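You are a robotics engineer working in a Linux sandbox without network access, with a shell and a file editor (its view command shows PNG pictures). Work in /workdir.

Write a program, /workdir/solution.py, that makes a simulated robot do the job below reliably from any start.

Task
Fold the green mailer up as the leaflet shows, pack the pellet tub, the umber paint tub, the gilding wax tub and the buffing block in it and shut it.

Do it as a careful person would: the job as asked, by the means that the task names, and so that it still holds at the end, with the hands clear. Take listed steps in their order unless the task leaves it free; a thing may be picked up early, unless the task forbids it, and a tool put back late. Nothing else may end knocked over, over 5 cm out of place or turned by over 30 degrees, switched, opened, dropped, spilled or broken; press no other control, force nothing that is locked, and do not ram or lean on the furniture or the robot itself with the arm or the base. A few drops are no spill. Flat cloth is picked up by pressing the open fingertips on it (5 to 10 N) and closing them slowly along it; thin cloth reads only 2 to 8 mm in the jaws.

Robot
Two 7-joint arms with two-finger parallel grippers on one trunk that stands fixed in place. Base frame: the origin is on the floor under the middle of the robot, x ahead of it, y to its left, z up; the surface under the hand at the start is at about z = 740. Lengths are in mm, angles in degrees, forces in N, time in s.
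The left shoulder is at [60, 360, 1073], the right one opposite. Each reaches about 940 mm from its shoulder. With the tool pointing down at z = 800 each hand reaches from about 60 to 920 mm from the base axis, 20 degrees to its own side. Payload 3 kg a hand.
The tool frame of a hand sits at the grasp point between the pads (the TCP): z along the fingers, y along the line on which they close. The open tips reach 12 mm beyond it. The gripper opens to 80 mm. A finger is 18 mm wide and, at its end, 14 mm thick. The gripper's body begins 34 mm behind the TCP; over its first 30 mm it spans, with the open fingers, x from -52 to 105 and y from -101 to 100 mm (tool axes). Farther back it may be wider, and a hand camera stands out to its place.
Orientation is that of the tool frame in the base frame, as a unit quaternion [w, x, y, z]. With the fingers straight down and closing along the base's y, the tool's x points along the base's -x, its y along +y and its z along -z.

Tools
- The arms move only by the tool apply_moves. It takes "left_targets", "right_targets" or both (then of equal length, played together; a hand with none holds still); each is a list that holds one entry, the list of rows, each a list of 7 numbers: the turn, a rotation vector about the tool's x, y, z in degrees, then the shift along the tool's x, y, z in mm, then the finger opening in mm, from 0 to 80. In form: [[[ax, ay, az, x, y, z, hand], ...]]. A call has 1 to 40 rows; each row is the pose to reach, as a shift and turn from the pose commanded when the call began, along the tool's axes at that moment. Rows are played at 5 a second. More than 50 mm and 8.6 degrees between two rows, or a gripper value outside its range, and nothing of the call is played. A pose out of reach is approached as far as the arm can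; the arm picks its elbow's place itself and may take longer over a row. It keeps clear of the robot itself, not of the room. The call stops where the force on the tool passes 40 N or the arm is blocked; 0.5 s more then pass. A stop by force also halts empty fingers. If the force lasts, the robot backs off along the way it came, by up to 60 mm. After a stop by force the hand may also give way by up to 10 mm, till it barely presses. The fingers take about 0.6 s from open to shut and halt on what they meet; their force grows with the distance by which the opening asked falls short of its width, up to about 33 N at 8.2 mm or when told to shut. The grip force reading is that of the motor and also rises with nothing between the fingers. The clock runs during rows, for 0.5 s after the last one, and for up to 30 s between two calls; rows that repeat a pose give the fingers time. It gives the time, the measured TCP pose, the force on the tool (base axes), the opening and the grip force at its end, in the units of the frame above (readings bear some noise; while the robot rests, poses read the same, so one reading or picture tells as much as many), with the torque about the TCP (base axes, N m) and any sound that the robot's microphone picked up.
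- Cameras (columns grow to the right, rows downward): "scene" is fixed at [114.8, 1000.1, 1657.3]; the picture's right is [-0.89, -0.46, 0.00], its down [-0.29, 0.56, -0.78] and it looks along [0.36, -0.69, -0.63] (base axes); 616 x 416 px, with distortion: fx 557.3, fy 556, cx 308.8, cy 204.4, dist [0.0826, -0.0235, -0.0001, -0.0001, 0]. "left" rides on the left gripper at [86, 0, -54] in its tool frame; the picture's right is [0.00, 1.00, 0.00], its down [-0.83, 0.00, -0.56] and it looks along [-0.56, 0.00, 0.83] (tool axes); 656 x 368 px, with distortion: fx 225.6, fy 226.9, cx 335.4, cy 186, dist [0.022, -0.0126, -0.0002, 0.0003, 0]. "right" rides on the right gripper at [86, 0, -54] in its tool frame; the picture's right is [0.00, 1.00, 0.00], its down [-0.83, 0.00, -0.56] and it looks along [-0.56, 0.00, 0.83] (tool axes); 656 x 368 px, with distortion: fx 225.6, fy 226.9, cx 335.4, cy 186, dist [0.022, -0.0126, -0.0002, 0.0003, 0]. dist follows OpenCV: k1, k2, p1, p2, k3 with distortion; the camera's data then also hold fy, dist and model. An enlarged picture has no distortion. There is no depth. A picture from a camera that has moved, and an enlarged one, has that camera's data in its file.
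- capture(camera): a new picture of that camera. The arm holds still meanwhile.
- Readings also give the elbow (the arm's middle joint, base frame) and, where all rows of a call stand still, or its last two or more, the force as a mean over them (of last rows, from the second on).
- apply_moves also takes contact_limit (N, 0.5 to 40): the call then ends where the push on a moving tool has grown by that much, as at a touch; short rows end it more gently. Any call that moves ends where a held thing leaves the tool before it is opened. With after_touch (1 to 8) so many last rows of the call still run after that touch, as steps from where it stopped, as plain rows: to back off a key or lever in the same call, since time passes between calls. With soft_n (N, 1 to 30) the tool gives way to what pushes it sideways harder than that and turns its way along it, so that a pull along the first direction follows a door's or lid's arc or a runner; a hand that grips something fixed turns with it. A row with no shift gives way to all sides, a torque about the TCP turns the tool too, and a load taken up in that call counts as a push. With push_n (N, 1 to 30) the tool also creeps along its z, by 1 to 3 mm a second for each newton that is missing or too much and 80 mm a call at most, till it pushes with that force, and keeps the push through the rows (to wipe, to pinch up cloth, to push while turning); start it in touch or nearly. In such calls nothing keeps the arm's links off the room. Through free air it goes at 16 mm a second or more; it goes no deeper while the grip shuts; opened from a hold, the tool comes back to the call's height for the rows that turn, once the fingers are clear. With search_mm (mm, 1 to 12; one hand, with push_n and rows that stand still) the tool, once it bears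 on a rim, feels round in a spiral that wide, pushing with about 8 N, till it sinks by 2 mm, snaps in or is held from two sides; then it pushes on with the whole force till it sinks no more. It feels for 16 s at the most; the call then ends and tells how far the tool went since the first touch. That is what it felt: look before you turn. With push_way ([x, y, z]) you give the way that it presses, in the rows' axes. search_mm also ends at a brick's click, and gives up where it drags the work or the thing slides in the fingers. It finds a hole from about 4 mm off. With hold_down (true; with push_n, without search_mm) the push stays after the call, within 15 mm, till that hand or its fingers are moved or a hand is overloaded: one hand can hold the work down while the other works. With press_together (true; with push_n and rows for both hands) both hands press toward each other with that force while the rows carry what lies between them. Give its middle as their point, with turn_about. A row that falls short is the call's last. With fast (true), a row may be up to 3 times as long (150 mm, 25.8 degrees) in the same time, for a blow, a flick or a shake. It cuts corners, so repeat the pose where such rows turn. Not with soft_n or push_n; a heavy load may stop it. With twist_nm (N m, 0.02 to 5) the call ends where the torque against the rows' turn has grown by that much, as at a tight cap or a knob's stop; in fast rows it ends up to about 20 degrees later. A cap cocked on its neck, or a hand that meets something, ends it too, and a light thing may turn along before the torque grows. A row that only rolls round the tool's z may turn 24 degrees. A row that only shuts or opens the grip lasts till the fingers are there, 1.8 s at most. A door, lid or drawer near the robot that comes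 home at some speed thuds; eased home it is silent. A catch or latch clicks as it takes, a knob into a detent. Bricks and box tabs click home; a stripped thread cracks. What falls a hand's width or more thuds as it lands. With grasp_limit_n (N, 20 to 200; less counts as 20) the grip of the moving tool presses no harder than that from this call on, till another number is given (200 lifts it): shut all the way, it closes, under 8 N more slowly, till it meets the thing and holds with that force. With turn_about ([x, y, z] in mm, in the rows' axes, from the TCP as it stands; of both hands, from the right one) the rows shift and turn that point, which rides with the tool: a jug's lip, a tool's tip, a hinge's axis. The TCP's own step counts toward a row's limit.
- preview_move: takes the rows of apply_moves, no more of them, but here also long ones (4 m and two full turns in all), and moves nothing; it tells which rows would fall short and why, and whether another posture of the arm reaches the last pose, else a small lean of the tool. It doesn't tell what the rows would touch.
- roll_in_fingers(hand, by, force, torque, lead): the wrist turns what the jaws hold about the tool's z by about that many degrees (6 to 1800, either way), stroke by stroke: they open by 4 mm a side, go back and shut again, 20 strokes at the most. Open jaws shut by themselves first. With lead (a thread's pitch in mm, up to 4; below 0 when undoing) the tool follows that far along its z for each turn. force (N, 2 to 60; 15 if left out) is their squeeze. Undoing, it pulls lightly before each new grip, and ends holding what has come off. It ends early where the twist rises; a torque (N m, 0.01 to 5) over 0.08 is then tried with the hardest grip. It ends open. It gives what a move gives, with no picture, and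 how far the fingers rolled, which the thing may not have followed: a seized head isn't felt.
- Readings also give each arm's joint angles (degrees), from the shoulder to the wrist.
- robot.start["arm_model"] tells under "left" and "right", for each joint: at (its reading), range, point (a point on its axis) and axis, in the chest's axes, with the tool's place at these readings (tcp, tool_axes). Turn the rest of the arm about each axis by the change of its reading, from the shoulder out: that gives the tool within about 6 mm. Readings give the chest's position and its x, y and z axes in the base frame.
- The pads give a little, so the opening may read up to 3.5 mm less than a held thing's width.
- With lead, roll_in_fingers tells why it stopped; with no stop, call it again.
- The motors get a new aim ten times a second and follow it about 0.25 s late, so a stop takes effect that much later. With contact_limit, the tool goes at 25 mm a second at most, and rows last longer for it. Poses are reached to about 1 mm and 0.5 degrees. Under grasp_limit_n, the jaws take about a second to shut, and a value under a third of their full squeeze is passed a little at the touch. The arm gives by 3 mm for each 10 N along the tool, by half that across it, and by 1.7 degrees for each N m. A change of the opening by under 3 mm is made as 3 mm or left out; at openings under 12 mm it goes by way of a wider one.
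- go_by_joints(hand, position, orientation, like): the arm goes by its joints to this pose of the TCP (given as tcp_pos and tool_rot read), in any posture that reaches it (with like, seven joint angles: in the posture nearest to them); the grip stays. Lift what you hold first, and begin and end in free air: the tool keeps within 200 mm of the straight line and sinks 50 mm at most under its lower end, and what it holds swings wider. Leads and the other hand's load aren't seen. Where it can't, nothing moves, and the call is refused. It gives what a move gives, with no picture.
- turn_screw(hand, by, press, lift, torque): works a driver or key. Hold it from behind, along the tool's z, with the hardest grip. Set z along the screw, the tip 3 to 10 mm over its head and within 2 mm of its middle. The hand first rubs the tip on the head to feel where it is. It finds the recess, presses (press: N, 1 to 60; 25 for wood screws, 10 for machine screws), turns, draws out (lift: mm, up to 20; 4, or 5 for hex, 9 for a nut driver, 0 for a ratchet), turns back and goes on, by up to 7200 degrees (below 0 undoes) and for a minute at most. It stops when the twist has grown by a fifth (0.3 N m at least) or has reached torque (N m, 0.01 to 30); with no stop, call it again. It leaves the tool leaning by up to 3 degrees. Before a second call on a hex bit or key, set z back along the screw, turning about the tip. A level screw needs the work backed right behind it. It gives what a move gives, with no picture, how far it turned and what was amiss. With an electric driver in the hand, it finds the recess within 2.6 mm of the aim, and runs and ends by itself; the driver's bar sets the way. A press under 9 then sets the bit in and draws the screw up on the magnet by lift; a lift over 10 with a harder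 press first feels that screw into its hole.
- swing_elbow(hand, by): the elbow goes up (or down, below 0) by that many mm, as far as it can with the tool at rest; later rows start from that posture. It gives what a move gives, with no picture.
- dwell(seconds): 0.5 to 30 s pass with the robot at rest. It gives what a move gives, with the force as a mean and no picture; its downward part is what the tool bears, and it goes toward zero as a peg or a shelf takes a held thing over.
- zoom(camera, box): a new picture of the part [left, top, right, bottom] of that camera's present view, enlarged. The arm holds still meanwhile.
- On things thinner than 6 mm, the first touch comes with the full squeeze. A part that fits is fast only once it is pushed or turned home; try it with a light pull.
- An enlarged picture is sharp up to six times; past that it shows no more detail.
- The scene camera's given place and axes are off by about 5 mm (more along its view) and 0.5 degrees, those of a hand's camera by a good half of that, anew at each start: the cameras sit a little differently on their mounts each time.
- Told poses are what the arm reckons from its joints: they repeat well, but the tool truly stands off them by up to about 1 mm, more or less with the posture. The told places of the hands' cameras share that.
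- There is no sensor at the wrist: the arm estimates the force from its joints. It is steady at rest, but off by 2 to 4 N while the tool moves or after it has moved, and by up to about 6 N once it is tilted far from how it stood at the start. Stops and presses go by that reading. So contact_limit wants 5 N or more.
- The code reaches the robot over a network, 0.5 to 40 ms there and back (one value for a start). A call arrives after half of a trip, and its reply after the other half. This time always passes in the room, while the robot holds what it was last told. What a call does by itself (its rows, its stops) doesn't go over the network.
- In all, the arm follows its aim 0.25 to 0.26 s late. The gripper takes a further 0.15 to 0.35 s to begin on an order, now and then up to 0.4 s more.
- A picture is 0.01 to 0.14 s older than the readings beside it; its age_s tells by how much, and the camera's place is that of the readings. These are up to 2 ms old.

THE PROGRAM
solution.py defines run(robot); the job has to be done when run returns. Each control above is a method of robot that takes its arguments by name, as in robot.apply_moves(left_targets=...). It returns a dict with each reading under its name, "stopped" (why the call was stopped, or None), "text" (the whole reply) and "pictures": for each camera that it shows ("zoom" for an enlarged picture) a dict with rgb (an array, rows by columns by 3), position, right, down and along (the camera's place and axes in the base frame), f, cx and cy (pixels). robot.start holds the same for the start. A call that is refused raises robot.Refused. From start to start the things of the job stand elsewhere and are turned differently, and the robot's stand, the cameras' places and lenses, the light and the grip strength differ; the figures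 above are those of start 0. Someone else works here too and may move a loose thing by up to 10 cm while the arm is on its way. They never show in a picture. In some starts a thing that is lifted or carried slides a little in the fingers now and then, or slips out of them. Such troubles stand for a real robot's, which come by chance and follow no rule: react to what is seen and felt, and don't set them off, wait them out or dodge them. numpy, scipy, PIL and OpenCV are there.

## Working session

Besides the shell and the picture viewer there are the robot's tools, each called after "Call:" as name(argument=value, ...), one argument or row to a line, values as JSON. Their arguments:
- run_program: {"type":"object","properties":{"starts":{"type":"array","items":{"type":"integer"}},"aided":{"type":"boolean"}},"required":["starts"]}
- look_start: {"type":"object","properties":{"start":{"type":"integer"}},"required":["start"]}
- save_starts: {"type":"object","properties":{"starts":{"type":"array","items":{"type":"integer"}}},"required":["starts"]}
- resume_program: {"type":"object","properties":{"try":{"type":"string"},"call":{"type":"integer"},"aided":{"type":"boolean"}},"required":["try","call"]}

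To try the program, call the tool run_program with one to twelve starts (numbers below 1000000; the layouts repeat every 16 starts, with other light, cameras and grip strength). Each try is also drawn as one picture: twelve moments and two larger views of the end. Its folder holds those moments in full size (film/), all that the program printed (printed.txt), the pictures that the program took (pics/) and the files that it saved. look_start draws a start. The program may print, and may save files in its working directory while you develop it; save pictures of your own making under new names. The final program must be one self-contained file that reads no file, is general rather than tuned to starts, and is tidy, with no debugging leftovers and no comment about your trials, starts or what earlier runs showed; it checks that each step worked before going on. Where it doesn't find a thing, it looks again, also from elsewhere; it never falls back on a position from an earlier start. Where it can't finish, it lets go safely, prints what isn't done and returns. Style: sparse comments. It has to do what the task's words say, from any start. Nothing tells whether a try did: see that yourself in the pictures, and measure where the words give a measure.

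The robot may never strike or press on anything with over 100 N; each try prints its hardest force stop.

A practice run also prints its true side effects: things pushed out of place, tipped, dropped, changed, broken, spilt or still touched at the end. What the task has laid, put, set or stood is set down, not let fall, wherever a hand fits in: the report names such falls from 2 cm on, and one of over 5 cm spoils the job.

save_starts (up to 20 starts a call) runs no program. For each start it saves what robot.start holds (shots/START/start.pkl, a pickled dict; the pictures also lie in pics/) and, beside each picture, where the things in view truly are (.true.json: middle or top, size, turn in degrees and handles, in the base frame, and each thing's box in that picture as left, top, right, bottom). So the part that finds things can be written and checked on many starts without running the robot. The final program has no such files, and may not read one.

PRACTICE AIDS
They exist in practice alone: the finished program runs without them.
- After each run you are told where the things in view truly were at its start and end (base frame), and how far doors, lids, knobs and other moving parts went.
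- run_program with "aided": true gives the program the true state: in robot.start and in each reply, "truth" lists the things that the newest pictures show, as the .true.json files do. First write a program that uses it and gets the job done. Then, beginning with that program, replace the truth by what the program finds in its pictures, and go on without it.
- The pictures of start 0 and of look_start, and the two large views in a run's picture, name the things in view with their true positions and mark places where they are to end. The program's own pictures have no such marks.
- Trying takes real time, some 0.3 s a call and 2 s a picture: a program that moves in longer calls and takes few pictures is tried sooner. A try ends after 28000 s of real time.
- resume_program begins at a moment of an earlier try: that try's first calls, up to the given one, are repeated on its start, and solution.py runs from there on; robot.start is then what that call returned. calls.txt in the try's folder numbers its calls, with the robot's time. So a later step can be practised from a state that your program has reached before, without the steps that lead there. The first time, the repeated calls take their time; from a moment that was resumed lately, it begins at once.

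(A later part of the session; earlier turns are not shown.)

```bash
cd /workdir; ls; cat mk.sh; wc -l dev/*.py
```

```text
__pycache__
dev
mk.sh
mont.py
pics
runs
shots
solution.py
start0
tmp.py
tmp_geo.py
tmp_mont.py
#!/bin/bash
cd /workdir; cat "$@" > solution.py; python3 -m py_compile solution.py
   21 dev/an.py
   27 dev/e1.py
   26 dev/e2.py
   24 dev/e3.py
    4 dev/e4.py
   11 dev/e5.py
   18 dev/e6.py
   19 dev/ikc.py
  174 dev/lib0.py
   75 dev/s1.py
   78 dev/s2.py
   19 dev/s3.py
  496 total
```

```bash
cd /workdir; cat dev/lib0.py
```

```text
import json, pickle, time
import numpy as np, cv2
from scipy.spatial.transform import Rotation as Rot, Slerp

def unit(v):
    v=np.asarray(v,float); return v/np.linalg.norm(v)
def pose(p,R):
    T=np.eye(4); T[:3,:3]=R; T[:3,3]=p; return T
def frame(z,x):
    z=unit(z); x=unit(np.asarray(x,float)-z*np.dot(x,z)); return np.column_stack([x,np.cross(z,x),z])
def rot(axis,deg): return Rot.from_rotvec(unit(axis)*np.radians(deg)).as_matrix()
DOWN=frame([0,0,-1],[-1,0,0])
def read_pose(r,h):
    w,x,y,z=r[h+'_tool_rot']; return pose(r[h+'_tcp_pos'],Rot.from_quat([x,y,z,w]).as_matrix())
def blend(A,B,t):
    rv=Rot.from_matrix(A[:3,:3].T@B[:3,:3]).as_rotvec()
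    return pose(A[:3,3]*(1-t)+B[:3,3]*t,A[:3,:3]@Rot.from_rotvec(rv*t).as_matrix())
def split(h,R):
    z=R[:,2]; ax=np.cross([0,0,-1],z); n=np.linalg.norm(ax)
    sw=ax/n*np.arctan2(n,-z[2]) if n>1e-9 else np.zeros(3)
    x=Rot.from_rotvec(-sw).apply(R[:,0]); lo=-225 if h=='left' else -135
    return np.r_[np.degrees(sw[:2]),(np.degrees(np.arctan2(-x[1],-x[0]))-lo)%360+lo]
def between(h,A,B,t):
    a=split(h,A[:3,:3])*(1-t)+split(h,B[:3,:3])*t
    return pose(A[:3,3]*(1-t)+B[:3,3]*t,Rot.from_rotvec([a[0],a[1],0],degrees=True).as_matrix()@rot([0,0,1],a[2])@DOWN)
def span(h,A,B):
    P=[between(h,A,B,t) for t in np.linspace(0,1,7)]
    return np.linalg.norm(A[:3,3]-B[:3,3]),6*max(gap(p,q)[1] for p,q in zip(P,P[1:]))
def gap(A,B):
    return np.linalg.norm(A[:3,3]-B[:3,3]),np.degrees(Rot.from_matrix(A[:3,:3].T@B[:3,:3]).magnitude())

class Bot:
    def __init__(s,robot):
        s.r=robot; s.last=robot.start; s.M=np.eye(4); s.k={h:Kin(robot.start if 'arm_model' in robot.start else pickle.load(open('/workdir/shots/9/start.pkl','rb')),h) for h in ('left','right')}
        s.cmd={h:read_pose(robot.start,h) for h in ('left','right')}
        s.grip={h:float(np.clip(robot.start[h+'_grip_width'],0,80)) for h in s.cmd}
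        for h in s.grip:
            if s.grip[h]<12: s.grip[h]=0.0
    def pose(s,h): return read_pose(s.last,h)
    def tip(s,h): return (np.linalg.inv(s.M)@s.pose(h)@[0,0,12,1])[:3]
    def at(s,p,R=None,off=(0,0,12)):
        return s.M@pose(np.array(p,float)-R@np.array(off,float),R)
    def state(s,tag='',cam='scene',box=None):
        if cam: s.shot(cam,box)
        else: s.truth=s.last.get('truth')
        o=[]
        for t in s.truth or []:
            n=t['name']
            if n=='green mailer': o.insert(0,f"M{t['centre']} y{t['yaw']+90} t{t['tilt']}")
            elif 'now' in t and abs(t['now'])>0.5: o.append(''.join(w[0] for w in n.split()[2:]).upper()+f"={t['now']:.0f}")
        print('##',tag,' '.join(o[:1]+sorted(o[1:])))
    def q(s,h): return np.array(s.last[h+'_joint angles'])
    def clear(s): return '%d/%s'%clearance(s.k['left'],s.q('left'),s.k['right'],s.q('right'))
    def force(s,h): return np.array(s.last[h+'_contact_force'])
    def rows(s,h,seq):
        inv=np.linalg.inv(s.cmd[h]); out=[]
        for T,g in seq:
            D=inv@T
            out.append([float(v) for v in (*np.degrees(Rot.from_matrix(D[:3,:3]).as_rotvec()),*D[:3,3],g)])
        return out
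    def go(s,left=None,right=None,step=40.,turn=8.,quiet=False,**kw):
        plan={}
        for h,p in (('left',left),('right',right)):
            if p is None: continue
            if not isinstance(p,list): p=[p]
            g=s.grip[h]; q=[]
            for w in p:
                if isinstance(w,tuple): T,g=w
                else: T=w
                q.append((s.cmd[h] if T is None else T,g))
            plan[h]=q
        n=max(len(q) for q in plan.values())
        for q in plan.values(): q+= [q[-1]]*(n-len(q))
        seq={h:[] for h in plan}; prev={h:(s.cmd[h],s.grip[h]) for h in plan}
        for i in range(n):
            k=1
            for h in plan:
                d,a=span(h,prev[h][0],plan[h][i][0]); k=max(k,int(np.ceil(d/step-1e-6)),int(np.ceil(a/turn-1e-6)))
            for h in plan:
                for j in range(1,k+1):
                    seq[h].append((between(h,prev[h][0],plan[h][i][0],j/k),plan[h][i][1]))
                prev[h]=plan[h][i]
        N=len(next(iter(seq.values())))
        for a in range(0,N,40):
            args={h+'_targets':[s.rows(h,seq[h][a:a+40])] for h in seq}
            s.last=r=s.r.apply_moves(**args,**kw)
            for h in seq: s.cmd[h],s.grip[h]=seq[h][a:a+40][-1]
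            for h in seq:
                d,an=gap(s.cmd[h],s.pose(h))
                if (d>6+0.5*np.linalg.norm(s.force(h)) or an>6) and 'push_n' not in kw and not r['stopped']: print('SHORT',h,round(d,1),round(an,1)); s.cmd[h]=s.pose(h) if 'out of reach' in r['text'] else s.cmd[h]; assert d<25 and an<15,r['text'][-300:]
            extra=[l for l in r['text'].split('\n') if not l.startswith(('time_s','left_','right_','chest','left joints','right joints'))]
            extra=[l for l in extra if not l.startswith('stops so far')]
            if extra: print('  >>',' | '.join(extra)[:400])
            if r['stopped'] or 'push_n' in kw or 'soft_n' in kw:
                for h in (s.cmd if r['stopped'] and 'force on the tool' in r['stopped'] else seq): s.cmd[h]=s.pose(h)
            if not quiet:
                for h in seq:
                    d,an=gap(s.cmd[h],s.pose(h))
                    print(f"t{r['time_s']:.1f} {h[0]} p{np.round(s.tip(h),1)} err {d:.1f}/{an:.1f} F{s.force(h)} w{r[h+'_grip_width']:.0f} c{s.clear()}",'STOP' if r['stopped'] else '')
            if r['stopped']: return r
        return r
    def shot(s,cam,box=None):
        r=s.r.capture(camera=cam) if box is None else s.r.zoom(camera=cam,box=[int(v) for v in box])
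        s.truth=r.get('truth')
        return r['pictures'][cam if box is None else 'zoom']

def project(pic,P):
    P=np.atleast_2d(np.asarray(P,float))-pic['position']
    x,y,z=P@pic['right'],P@pic['down'],P@pic['along']
    x,y=x/z,y/z
    if 'dist' in pic:
        k1,k2,p1,p2,k3=pic['dist']; r2=x*x+y*y; k=1+k1*r2+k2*r2**2+k3*r2**3
        x,y=x*k+2*p1*x*y+p2*(r2+2*x*x),y*k+p1*(r2+2*y*y)+2*p2*x*y
    return np.column_stack([pic['f']*x+pic['cx'],pic.get('fy',pic['f'])*y+pic['cy']])

def tool(yaw=0,lean=0,side=0):
    """yaw 0: camera to -X. lean>0: body leans to camera side. side>0: body leans to tool +y"""
    return rot([0,0,1],yaw)@DOWN@rot([0,1,0],-lean)@rot([1,0,0],side)
def set_frame(b,x,y,a): b.M=pose([x,y,749],rot([0,0,1],a))

class Kin:
    def __init__(s,start,h):
        m=start['arm_model'][h]; C=np.array(start['chest axes']).T; c=np.array(start['chest position'])
        s.q0=np.array(m['at']); s.lim=np.array(m['range'])
        s.P=P=np.array(m['point'])@C.T+c; A=np.array(m['axis'])@C.T; s.A=A=A/np.linalg.norm(A,axis=1)[:,None]
        s.T0=T=pose(C@np.array(m['tcp'])+c,C@np.array(m['tool_axes']).T)
        W=P[4]; f=A[4]*np.sign(A[4]@(W-P[3])); n=A[5]
        b=[(2,P[0]+(P[2]-P[0])*t,65) for t in np.linspace(0,.8,5)]
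        b+=[(3,P[3]+A[3]*t,62) for t in (-55,0,55)]
        b+=[(4,W-f*t,57) for t in (340,300,260,220)]
        b+=[(4,W-f*t+n*o,r) for t,o,r in ((180,35,50),(140,65,40),(100,80,35),(60,85,35),(0,80,48))]
        b+=[(5,W+n*o,50) for o in (-5,40)]
        up=-T[:3,2]
        b+=[(5,T[:3,3]+up*t,47) for t in (175,210,230)]+[(5,(W+T[:3,3]+up*207)/2,50)]
        b+=[(6,T[:3,3]+up*t,46) for t in (125,150)]
        loc=[((0,y,z),r) for y in (-78,-52,-26,0,26,52,78) for z,r in ((-57,26),(-82,29))]+[((-36,0,-64),25),((95,0,-66),21),((60,0,-83),8)]
        loc+=[((-40,-45,-128),30),((0,75,-112),22)]
        b+=[(6,T[:3,:3]@p+T[:3,3],r) for p,r in loc]
        s.link=np.array([k for k,_,_ in b]); s.C=np.array([p for _,p,_ in b]); s.r=np.array([r for *_,r in b],float)
    def chain(s,q):
        T=np.eye(4); out=[]
        for a,p,d in zip(s.A,s.P,np.radians(q-s.q0)):
            R=cv2.Rodrigues(a*d)[0]; T=T@pose(p-R@p,R); out.append(T)
        return np.array(out)
    def balls(s,q):
        G=s.chain(q)[s.link]; return np.einsum('nij,nj->ni',G[:,:3,:3],s.C)+G[:,:3,3]
    def ik(s,T,q,it=60):
        q=np.array(q,float)
        for _ in range(it):
            G=s.chain(q); E=G[-1]@s.T0
            e=np.r_[(T[:3,3]-E[:3,3])/300,cv2.Rodrigues(T[:3,:3]@E[:3,:3].T)[0].ravel()]
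            if np.abs(e).max()<5e-4: return q,True
            a=np.einsum('nij,nj->ni',G[:,:3,:3],s.A); p=np.einsum('nij,nj->ni',G[:,:3,:3],s.P)+G[:,:3,3]
            J=np.vstack([np.cross(a,E[:3,3]-p).T/300,a.T])
            e*=min(1,.15/np.linalg.norm(e))
            q=np.clip(q+np.degrees(J.T@np.linalg.solve(J@J.T+1e-3*np.eye(6),e)),s.lim[:,0]+2,s.lim[:,1]-2)
        return q,False
def clearance(kl,ql,kr,qr):
    d=np.linalg.norm(kl.balls(ql)[:,None]-kr.balls(qr)[None],axis=2)-kl.r[:,None]-kr.r[None]
    hh=(kl.link==6)[:,None]&(kr.link==6)[None]; return round(d[hh].min()),round(d[~hh].min())
def ang(b,name):
    v=[t['now'] for t in b.last['truth'] if t['name']=='green mailer '+name]
    return v[0] if v else None
def true_frame(b):
    t=[t for t in b.last['truth'] if t['name']=='green mailer'][0]
    set_frame(b,t['centre'][0],t['centre'][1],t['yaw']+90)
def look(b,cam,P,w=100,tag=None):
    p0=b.r.start['pictures'].get(cam) if cam=='scene' else None
    if cam=='scene': pic=b.scene
    else:
        T=b.pose(cam); R=T[:3,:3]; pic=dict(position=T[:3,3]+R@[86,0,-54],right=R@[0,1,0],down=R@[-.827,0,-.562],along=R@[-.562,0,.827],f=225.6,cx=335.4,cy=186)
    u,v=project(pic,(b.M@[*P,1])[:3])[0]; h=w*.56
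    u=np.clip(u,w/2,610-w/2); v=np.clip(v,h/2,366-h/2)
    return b.shot(cam,[u-w/2,v-h/2,u+w/2,v+h/2])
```

```bash
cd /workdir; cat dev/s1.py dev/s2.py dev/s3.py dev/e5.py
```

```text
def ab(n): return ''.join(w[0] for w in n.split()[2:]).upper()
def st(b,tag,hs='lr'):
    d={t['name']:t for t in b.last.get('truth') or []}
    m=d.get('green mailer')
    s=' '.join(f"{ab(n)}={t['now']:.0f}" for n,t in sorted(d.items()) if 'now' in t and abs(t['now'])>.5 and 'mailer' in n)
    f=' '.join(f"{h[0]}{np.round(b.tip(h)).astype(int)}F{np.round(b.force(h)).astype(int)}" for h in('left','right') if h[0] in hs)
    if m:
        c=(np.linalg.inv(b.M)@[*m['centre'],1])[:3]; a=np.degrees(np.arctan2(b.M[1,0],b.M[0,0]))
        m=f"M{np.round(c).astype(int)}y{m['yaw']+90-a:.0f}t{m['tilt']}"
    print('#',tag,m,s,f,b.clear())
def up(b,h,d):
    T=b.pose(h).copy(); T[2,3]+=d; return T
def about(b,T,p,axis,deg):
    R=rot(axis,deg); p=np.array(p,float)
    return b.M@pose(p-R@p,R)@np.linalg.inv(b.M)@T
def drag(b):
    true_frame(b); x0=b.M[0,3]
    b.go(left=b.at([60,0,240],tool(0,-25)),quiet=True); b.shot('left')
    RL=tool(0,0)
    b.go(left=(b.at([45,0,10],RL),80),quiet=True)
    b.go(left=[b.at([45,0,-1],RL)]*3,step=3,quiet=True)
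    b.go(left=b.at([-35,0,-1],RL),step=8,quiet=True)
    b.go(left=b.at([-35,0,30],RL),quiet=True); st(b,'drag')
    true_frame(b)
def front(b):
    RL=tool(180,20); o=(9,0,12)
    def R(x,z,lean=0): return b.at([x,-25,z],tool(0,lean),(-9,0,12))
    b.go(left=[b.at([0,20,60],tool(-90)),(b.at([26,20,20],RL,o),80)],quiet=True)
    b.go(left=[b.at([26,20,-3],RL,o)]*3,step=3,quiet=True)
    b.go(right=[(R(-170,120,30),0),R(-150,-20,40),R(-112,-8,40)],step=30,quiet=True)
    pts=[]
    for a in list(range(0,131,10))+[133]*3:
        c,s=np.cos(np.radians(a)),np.sin(np.radians(a))
        pts.append(R(-59-48*c-1.5*s,1.5+48*s-1.5*c,40))
    b.go(right=pts,step=10,quiet=True); st(b,'push')
    b.last=b.r.dwell(seconds=8)
    b.go(right=[pts[10],pts[7],R(-115,40,40),R(-125,110,20)],step=25,quiet=True); st(b,'rel')
    b.go(left=b.at([60,20,130],tool(180,20),o),quiet=True)
def cen(b,*ns): print('   ',[(ab(t['name']),np.round((np.linalg.inv(b.M)@[*t['centre'],1])[:3]).astype(int).tolist()) for t in b.last['truth'] if ab(t['name']) in ns])
def pinch(b,h,Y,lean=10,z=32,**other):
    RR=tool(90 if h=='right' else -90,lean)
    b.go(**{h:[(b.at([-68,Y,95],RR),60)]},**other,quiet=True)
    G=b.at([-59,Y,z],RR)
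    b.go(**{h:[b.at([-68,Y,z],RR),b.at([-62,Y,z],RR)]+[(G,0)]*6},quiet=True)
    return G
HOOK=tool(0,0,58); HO=(9,40,-12)
def hook_at(b,a,d=186):
    c,s=np.cos(np.radians(a)),np.sin(np.radians(a))
    return b.at([59+d*c+1.5*s,82.5,1.5+d*s-1.5*c],HOOK,HO)
def back1(b):
    b.go(left=[(b.at([190,120,220],tool(0,-10)),80)],quiet=True); b.shot('left')
    G=pinch(b,'right',50,left=[b.at([250,170,70],HOOK,HO)])
    b.go(right=about(b,G,(0,-149,0),(1,0,0),18),quiet=True); st(b,'roll')
    b.go(left=[b.at([247,140,51],HOOK,HO),b.at([247,76,51],HOOK,HO)],quiet=True); st(b,'in')
    b.go(right=[about(b,G,(0,-149,0),(1,0,0),14),G,G],left=[b.at([247,76,51],HOOK,HO),b.at([241,83,51],HOOK,HO)],step=12,quiet=True); st(b,'unroll')
    b.go(right=[(G,50)]*3+[b.at([-66,50,85],tool(90,10))],quiet=True); st(b,'free')
    RH=tool(0,0)
    b.go(right=[(b.at([0,-15,85],RH),80),b.at([0,-15,25],RH)],quiet=True)
    b.go(right=[b.at([0,-15,-3],RH)]*3,left=[hook_at(b,15.5)],step=5,quiet=True); st(b,'hold')
    a0=15.5
    for A in (40,70,92):
        b.go(left=[hook_at(b,a) for a in np.linspace(a0,A,5)[1:]],step=15,quiet=True); st(b,A); a0=A
    b.shot('scene')
    b.go(left=[hook_at(b,a) for a in (80,60,42)],step=25,quiet=True); st(b,'rel')
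def back2(b):
    RH=tool(90,0)
    b.go(right=[b.at([0,-15,80],tool(0,0)),b.at([-20,-120,90],tool(20,0)),(b.at([0,-197,80],RH),70),b.at([0,-197,12],RH)],quiet=True)
    b.go(right=[b.at([0,-197,-4],RH)]*3,step=5,quiet=True); st(b,'hold')
    a0=42
    for A in (70,100,120,130,138):
        b.go(left=[hook_at(b,a) for a in np.linspace(a0,A,5)[1:]],step=15,quiet=True); st(b,A); a0=A
    b.last=b.r.dwell(seconds=10); st(b,'dwell')
    b.shot('scene')
    b.go(left=[hook_at(b,a) for a in (115,100,80,65)],step=25,quiet=True); st(b,'rel')

HAND={1:'left',-1:'right'}
def put(b,sg,p,yaw=0,lean=0,side=0,off=(0,0,12)):
    return b.at([p[0],sg*p[1],p[2]],tool(sg*yaw,lean,sg*side),(off[0],sg*off[1],off[2]))
def ear_pose(b,sg,end,phi,wall,r=42,z=28):
    c,s=np.cos(np.radians(phi)),np.sin(np.radians(phi))
    k=11.5
    x=end*(59+35/np.tan(np.radians(wall))-r*s+k*c); y=95+r*c+k*s
    t=np.clip(phi/90,0,1)
    if end>0: return put(b,sg,(x,y,z+3),-50*(1-t),25-13*t,0,(0,-47,12))
    return put(b,sg,(x,y,z),0,0,0,(0,-47,12))
def lift(T,d):
    T=T.copy(); T[2,3]+=d; return T
def shift(b,T,d):
    T=T.copy(); T[:3,3]+=b.M[:3,:3]@np.array(d,float); return T
def ears(b,sg,top=138):
    h=HAND[sg]
    for end,wall in ((-1,90),(1,79)):
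        P=lambda a: ear_pose(b,sg,end,a,wall)
        S=shift(b,P(-10),(0,sg*35,0))
        b.go(**{h:[(lift(S,70),80),S,P(-10)]},quiet=True)
        b.go(**{h:[P(a) for a in range(0,91,15)]},step=15,quiet=True); st(b,90)
        b.go(**{h:[P(a) for a in np.linspace(90,top,5)[1:]]},step=15,quiet=True); st(b,top)
        b.last=b.r.dwell(seconds=6)
        b.go(**{h:[P(110),P(85),P(60),lift(shift(b,P(60),(0,sg*30,0)),70)]},step=25,quiet=True); st(b,'rel')
def unpinch(b,h,G):
    b.go(**{h:[(G,40)]*3+[lift(shift(b,G,(-7,0,0)),60)]},quiet=True)
def wall_pt(a,r,t=1.5):
    c,s=np.cos(np.radians(a)),np.sin(np.radians(a))
    return (-5,98+r*c+t*s,1.5+r*s-t*c)
def prebend(b,sg,G,A=42):
    h,o=HAND[sg],HAND[-sg]
    P=lambda z: put(b,sg,(-5,203,z),0,0,18,(0,14,12))
    b.go(**{h:[(P(60),0),P(12)]},quiet=True)
    b.go(**{h:[P(-3)]*3},step=5,quiet=True); st(b,'press')
    R=lambda a: about(b,G,(0,sg*98,1.5),(-sg,0,0),a)
    for a0,a1 in ((0,15),(15,32),(32,A)):
        b.go(**{o:[R(a) for a in np.linspace(a0,a1,4)[1:]]},step=20,quiet=True); st(b,a1)
    b.last=b.r.dwell(seconds=4)
    b.go(**{o:[R(A*.7)]},step=20,quiet=True)
    b.go(**{h:[P(25),put(b,sg,(-5,245,45),0,0,18)],o:[R(A*.7)]},quiet=True); st(b,'off')
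    b.go(**{o:[R(a) for a in np.linspace(A*.7,0,5)[1:]]},step=20,quiet=True); st(b,'down')
def raise1(b,sg):
    h=HAND[sg]
    P=lambda a,r=118: put(b,sg,wall_pt(a,r),0,0,np.interp(a,(15,90),(44,15)),(0,40,-3))
    b.go(**{h:[(put(b,sg,(-5,250,60),0,0,44,(0,40,-3)),80),put(b,sg,(-5,240,26),0,0,44,(0,40,-3))]},quiet=True)
    b.go(**{h:[P(12)]},quiet=True); st(b,'hook')
    for a0,a1 in ((12,40),(40,65),(65,90)):
        b.go(**{h:[P(a) for a in np.linspace(a0,a1,4)[1:]]},step=20,quiet=True); st(b,a1)
    b.shot(h)
    b.last=b.r.dwell(seconds=4)
    b.go(**{h:[P(70),P(50),P(38),P(38,170)]},step=25,quiet=True); st(b,'rel')
def over_pt(a,r):
    c,s=np.cos(np.radians(a)),np.sin(np.radians(a))
    return (-5,96-r*s+3.5*c,58+r*c+3.5*s)
def roll(b,sg,W=50):
    h=HAND[sg]
    out=(0,-W/2-14,12)
    P=lambda a,r=100: put(b,sg,wall_pt(a,r,3),0,0,np.interp(a,(30,90),(35,10)),out)
    b.go(**{h:[(shift(b,P(30),(0,sg*50,50)),W),shift(b,P(30),(0,sg*30,0)),P(30)]},quiet=True); st(b,'in')
    b.go(**{h:[P(a) for a in (45,60,75,88)]},step=20,quiet=True); st(b,88)
    Q=lambda a: put(b,sg,over_pt(a,42),0,0,10*(1-a/90),(0,-W/2-14+14*np.clip((a-60)/30,0,1),12))
    for a0,a1 in ((0,45),(45,90)):
        b.go(**{h:[Q(a) for a in np.linspace(a0,a1,4)[1:]]},step=15,quiet=True); st(b,a1)
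    D=lambda y,z,w=W: (put(b,sg,(-5,y,z),off=(0,-w/2,12)),w)
    b.go(**{h:[D(55,50),D(56,40),D(60,30),D(62,21)]},step=8,quiet=True); st(b,'d21')
    b.go(**{h:[D(70,21,34)]*2+[D(80,21,22)]*2+[D(88,21,12)]*2+[D(94.5,21,0)]*5},step=8,quiet=True); st(b,'sq'); print(b.last[h+'_grip_width'],b.last[h+'_grip_force'])
    b.go(**{h:[D(82,21,25)]*4},quiet=True)
    b.go(**{h:[D(82,72,25)]},quiet=True); st(b,'rel')
    P=lambda z: put(b,sg,(-5,94.5,z),off=(0,-7,12))
    b.go(**{h:[(P(72),0)]*3+[P(63),P(60),P(57),P(57)]},quiet=True); st(b,'click'); print([k for k in b.last if not k.startswith(('left','right'))])
    b.go(**{h:[P(90)]},quiet=True)
def earhold(b):
    P=lambda z,y=101: b.at([0,y,z],tool(90,-78),(-9,0,3))
    b.go(left=[(b.at([-70,200,190],tool(-90,0)),76),b.at([-50,220,190],tool(0,0)),b.at([-10,220,150],tool(90,-40)),P(85,150),P(70)],quiet=True); st(b,'over')
    w0=76
    for w,z in ((62,59.5),(50,57),(40,54.5),(40,51)):
        b.go(left=[(P(z),w0)]*3+[(P(z),w)]*3,quiet=True); st(b,z); w0=w

def wing_pose(b,sg,phi,r=38,z=130):
    c,s=np.cos(np.radians(phi)),np.sin(np.radians(phi)); k=11.5
    t=np.clip(phi/90,0,1)
    return put(b,sg,(61-r*s+k*c,87+r*c+k*s,z),-45*(1-t),15,0,(0,-47,12))
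def grab_tuck(b,h,Y,lean=20,z=201):
    RR=tool(90 if h=='right' else -90,lean)
    G=b.at([64,Y,z],RR)
    b.go(**{h:[(lift(G,55),60),G]+[(G,0)]*6},quiet=True); st(b,'tuck')
    return G
def wing(b,sg,top=160):
    h=HAND[sg]; P=lambda a: wing_pose(b,sg,a)
    S=shift(b,P(-12),(0,sg*40,0))
    b.go(**{h:[(shift(b,S,(-90,sg*20,30)),80),shift(b,S,(0,0,30)),S,P(-12)]},quiet=True)
    a0=-12
    for A in (45,90,125,145,top):
        b.go(**{h:[P(a) for a in np.linspace(a0,A,4)[1:]]},step=15,quiet=True); st(b,A); a0=A
    b.last=b.r.dwell(seconds=6)
    b.go(**{h:[P(135),P(105),P(75),shift(b,P(75),(-20,sg*50,20))]},step=25,quiet=True); st(b,'rel')

def run(robot):
    b=Bot(robot); set_frame(b,494,158,1)
    sg=1; h='left'
    C=lambda z,w: (put(b,sg,(-2,95,z)),w)
    b.go(left=[C(22,20),C(17,20),C(14,20),C(11,20),C(11,20)],quiet=True); st(b,'click')
    b.go(left=[C(90,20),put(b,1,(-60,200,150))],quiet=True)
    unpinch(b,'right',b.pose('right'))
    b.go(right=put(b,-1,(-60,60,260),-90,20),quiet=True); b.shot('left'); b.shot('scene')
    G=grab_tuck(b,'right',-50)
    wing(b,1)
```

```bash
cd /workdir; tail -25 runs/042_start9/calls.txt; cat runs/042_start9/printed.txt; ls runs/042_start9 runs/042_start9/*/
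```

```text
140 293.7 s apply_moves
141 294.8 s apply_moves
142 297.0 s apply_moves
143 300.0 s apply_moves
144 301.1 s apply_moves
145 302.2 s apply_moves
146 304.2 s apply_moves
147 305.4 s apply_moves
148 306.9 s apply_moves
149 307.8 s apply_moves
150 309.5 s apply_moves
151 311.3 s apply_moves
152 313.2 s apply_moves
153 314.9 s apply_moves
154 314.9 s capture
155 314.9 s capture
156 319.1 s apply_moves
157 321.8 s apply_moves
158 323.5 s apply_moves
159 324.9 s apply_moves
160 326.0 s apply_moves
161 327.1 s apply_moves
162 328.2 s apply_moves
163 334.7 s dwell
164 336.5 s apply_moves
  >> heard: click, click
# click M[1 0 1]y0t0 BW=89 FW=90 LBE=90 LFE=90 LIW=97 LLW=1 LOW=90 LWT=83 RBE=90 RIW=98 ROW=90 RWT=82 l[-2 94 15]F[-5 -1 13] r[-59 -59  34]F[1 1 4] 38/95
# tuck M[4 1 1]y0t0 BW=89 LFE=90 LIW=97 LLW=1 LOW=90 LWT=83 RBE=90 RIW=98 RWT=82 l[-60 199 150]F[ 1  0 -1] r[ 65 -51 198]F[-1  0  1] 147/198
# 45 M[ 4 -1  2]y1t0 BW=90 LBE=90 LFE=90 LIW=97 LLW=51 LOW=90 LWT=83 RBE=90 RWT=82 l[ 60 165 130]F[1 1 2] r[ 64 -51 198]F[-1 -2  0] 112/162
# 90 M[ 4 -1  2]y1t0 BW=90 LBE=90 LFE=90 LIW=97 LLW=91 LOW=90 LWT=83 RBE=90 RWT=82 l[ 24 146 131]F[2 3 3] r[ 65 -51 198]F[-1 -2 -1] 88/139
# 125 M[ 3 -1  2]y0t1 BW=90 FW=90 LBE=90 LFE=90 LIW=97 LLW=125 LOW=90 LWT=83 RWT=82 l[ 23 122 130]F[-1  3  2] r[ 64 -51 198]F[ 0 -2  1] 70/118
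# 145 M[ 3 -1  2]y0t1 BW=90 FW=90 LBE=90 LFE=90 LIW=97 LLW=144 LOW=90 LWT=83 RWT=82 l[ 30 109 130]F[-3  3  2] r[ 65 -51 198]F[ 0 -2  2] 57/103
# 160 M[ 4 -1  2]y0t1 BW=90 FW=90 LBE=90 LFE=90 LIW=97 LLW=158 LOW=90 LWT=83 RWT=82 l[ 38 102 130]F[-3  3  1] r[ 65 -51 198]F[ 0 -2  2] 48/94
# rel M[5 0 2]y0t0 BW=90 LBE=90 LFE=90 LIW=97 LLW=92 LOW=90 LWT=83 RBE=90 RWT=82 l[ 13 204 150]F[ 0 -1  2] r[ 65 -50 198]F[1 1 2] 143/204
runs/042_start9:
calls.txt
film
film.png
pics
printed.txt
solution.py

runs/042_start9/film/:
00_295s.png
01_295s.png
02_311s.png
03_311s.png
04_311s.png
05_315s.png
06_315s.png
07_335s.png
08_335s.png
09_335s.png
10_336s.png
11_336s.png

runs/042_start9/pics/:
203_left.json
203_left.png
204_scene.json
204_scene.png
```

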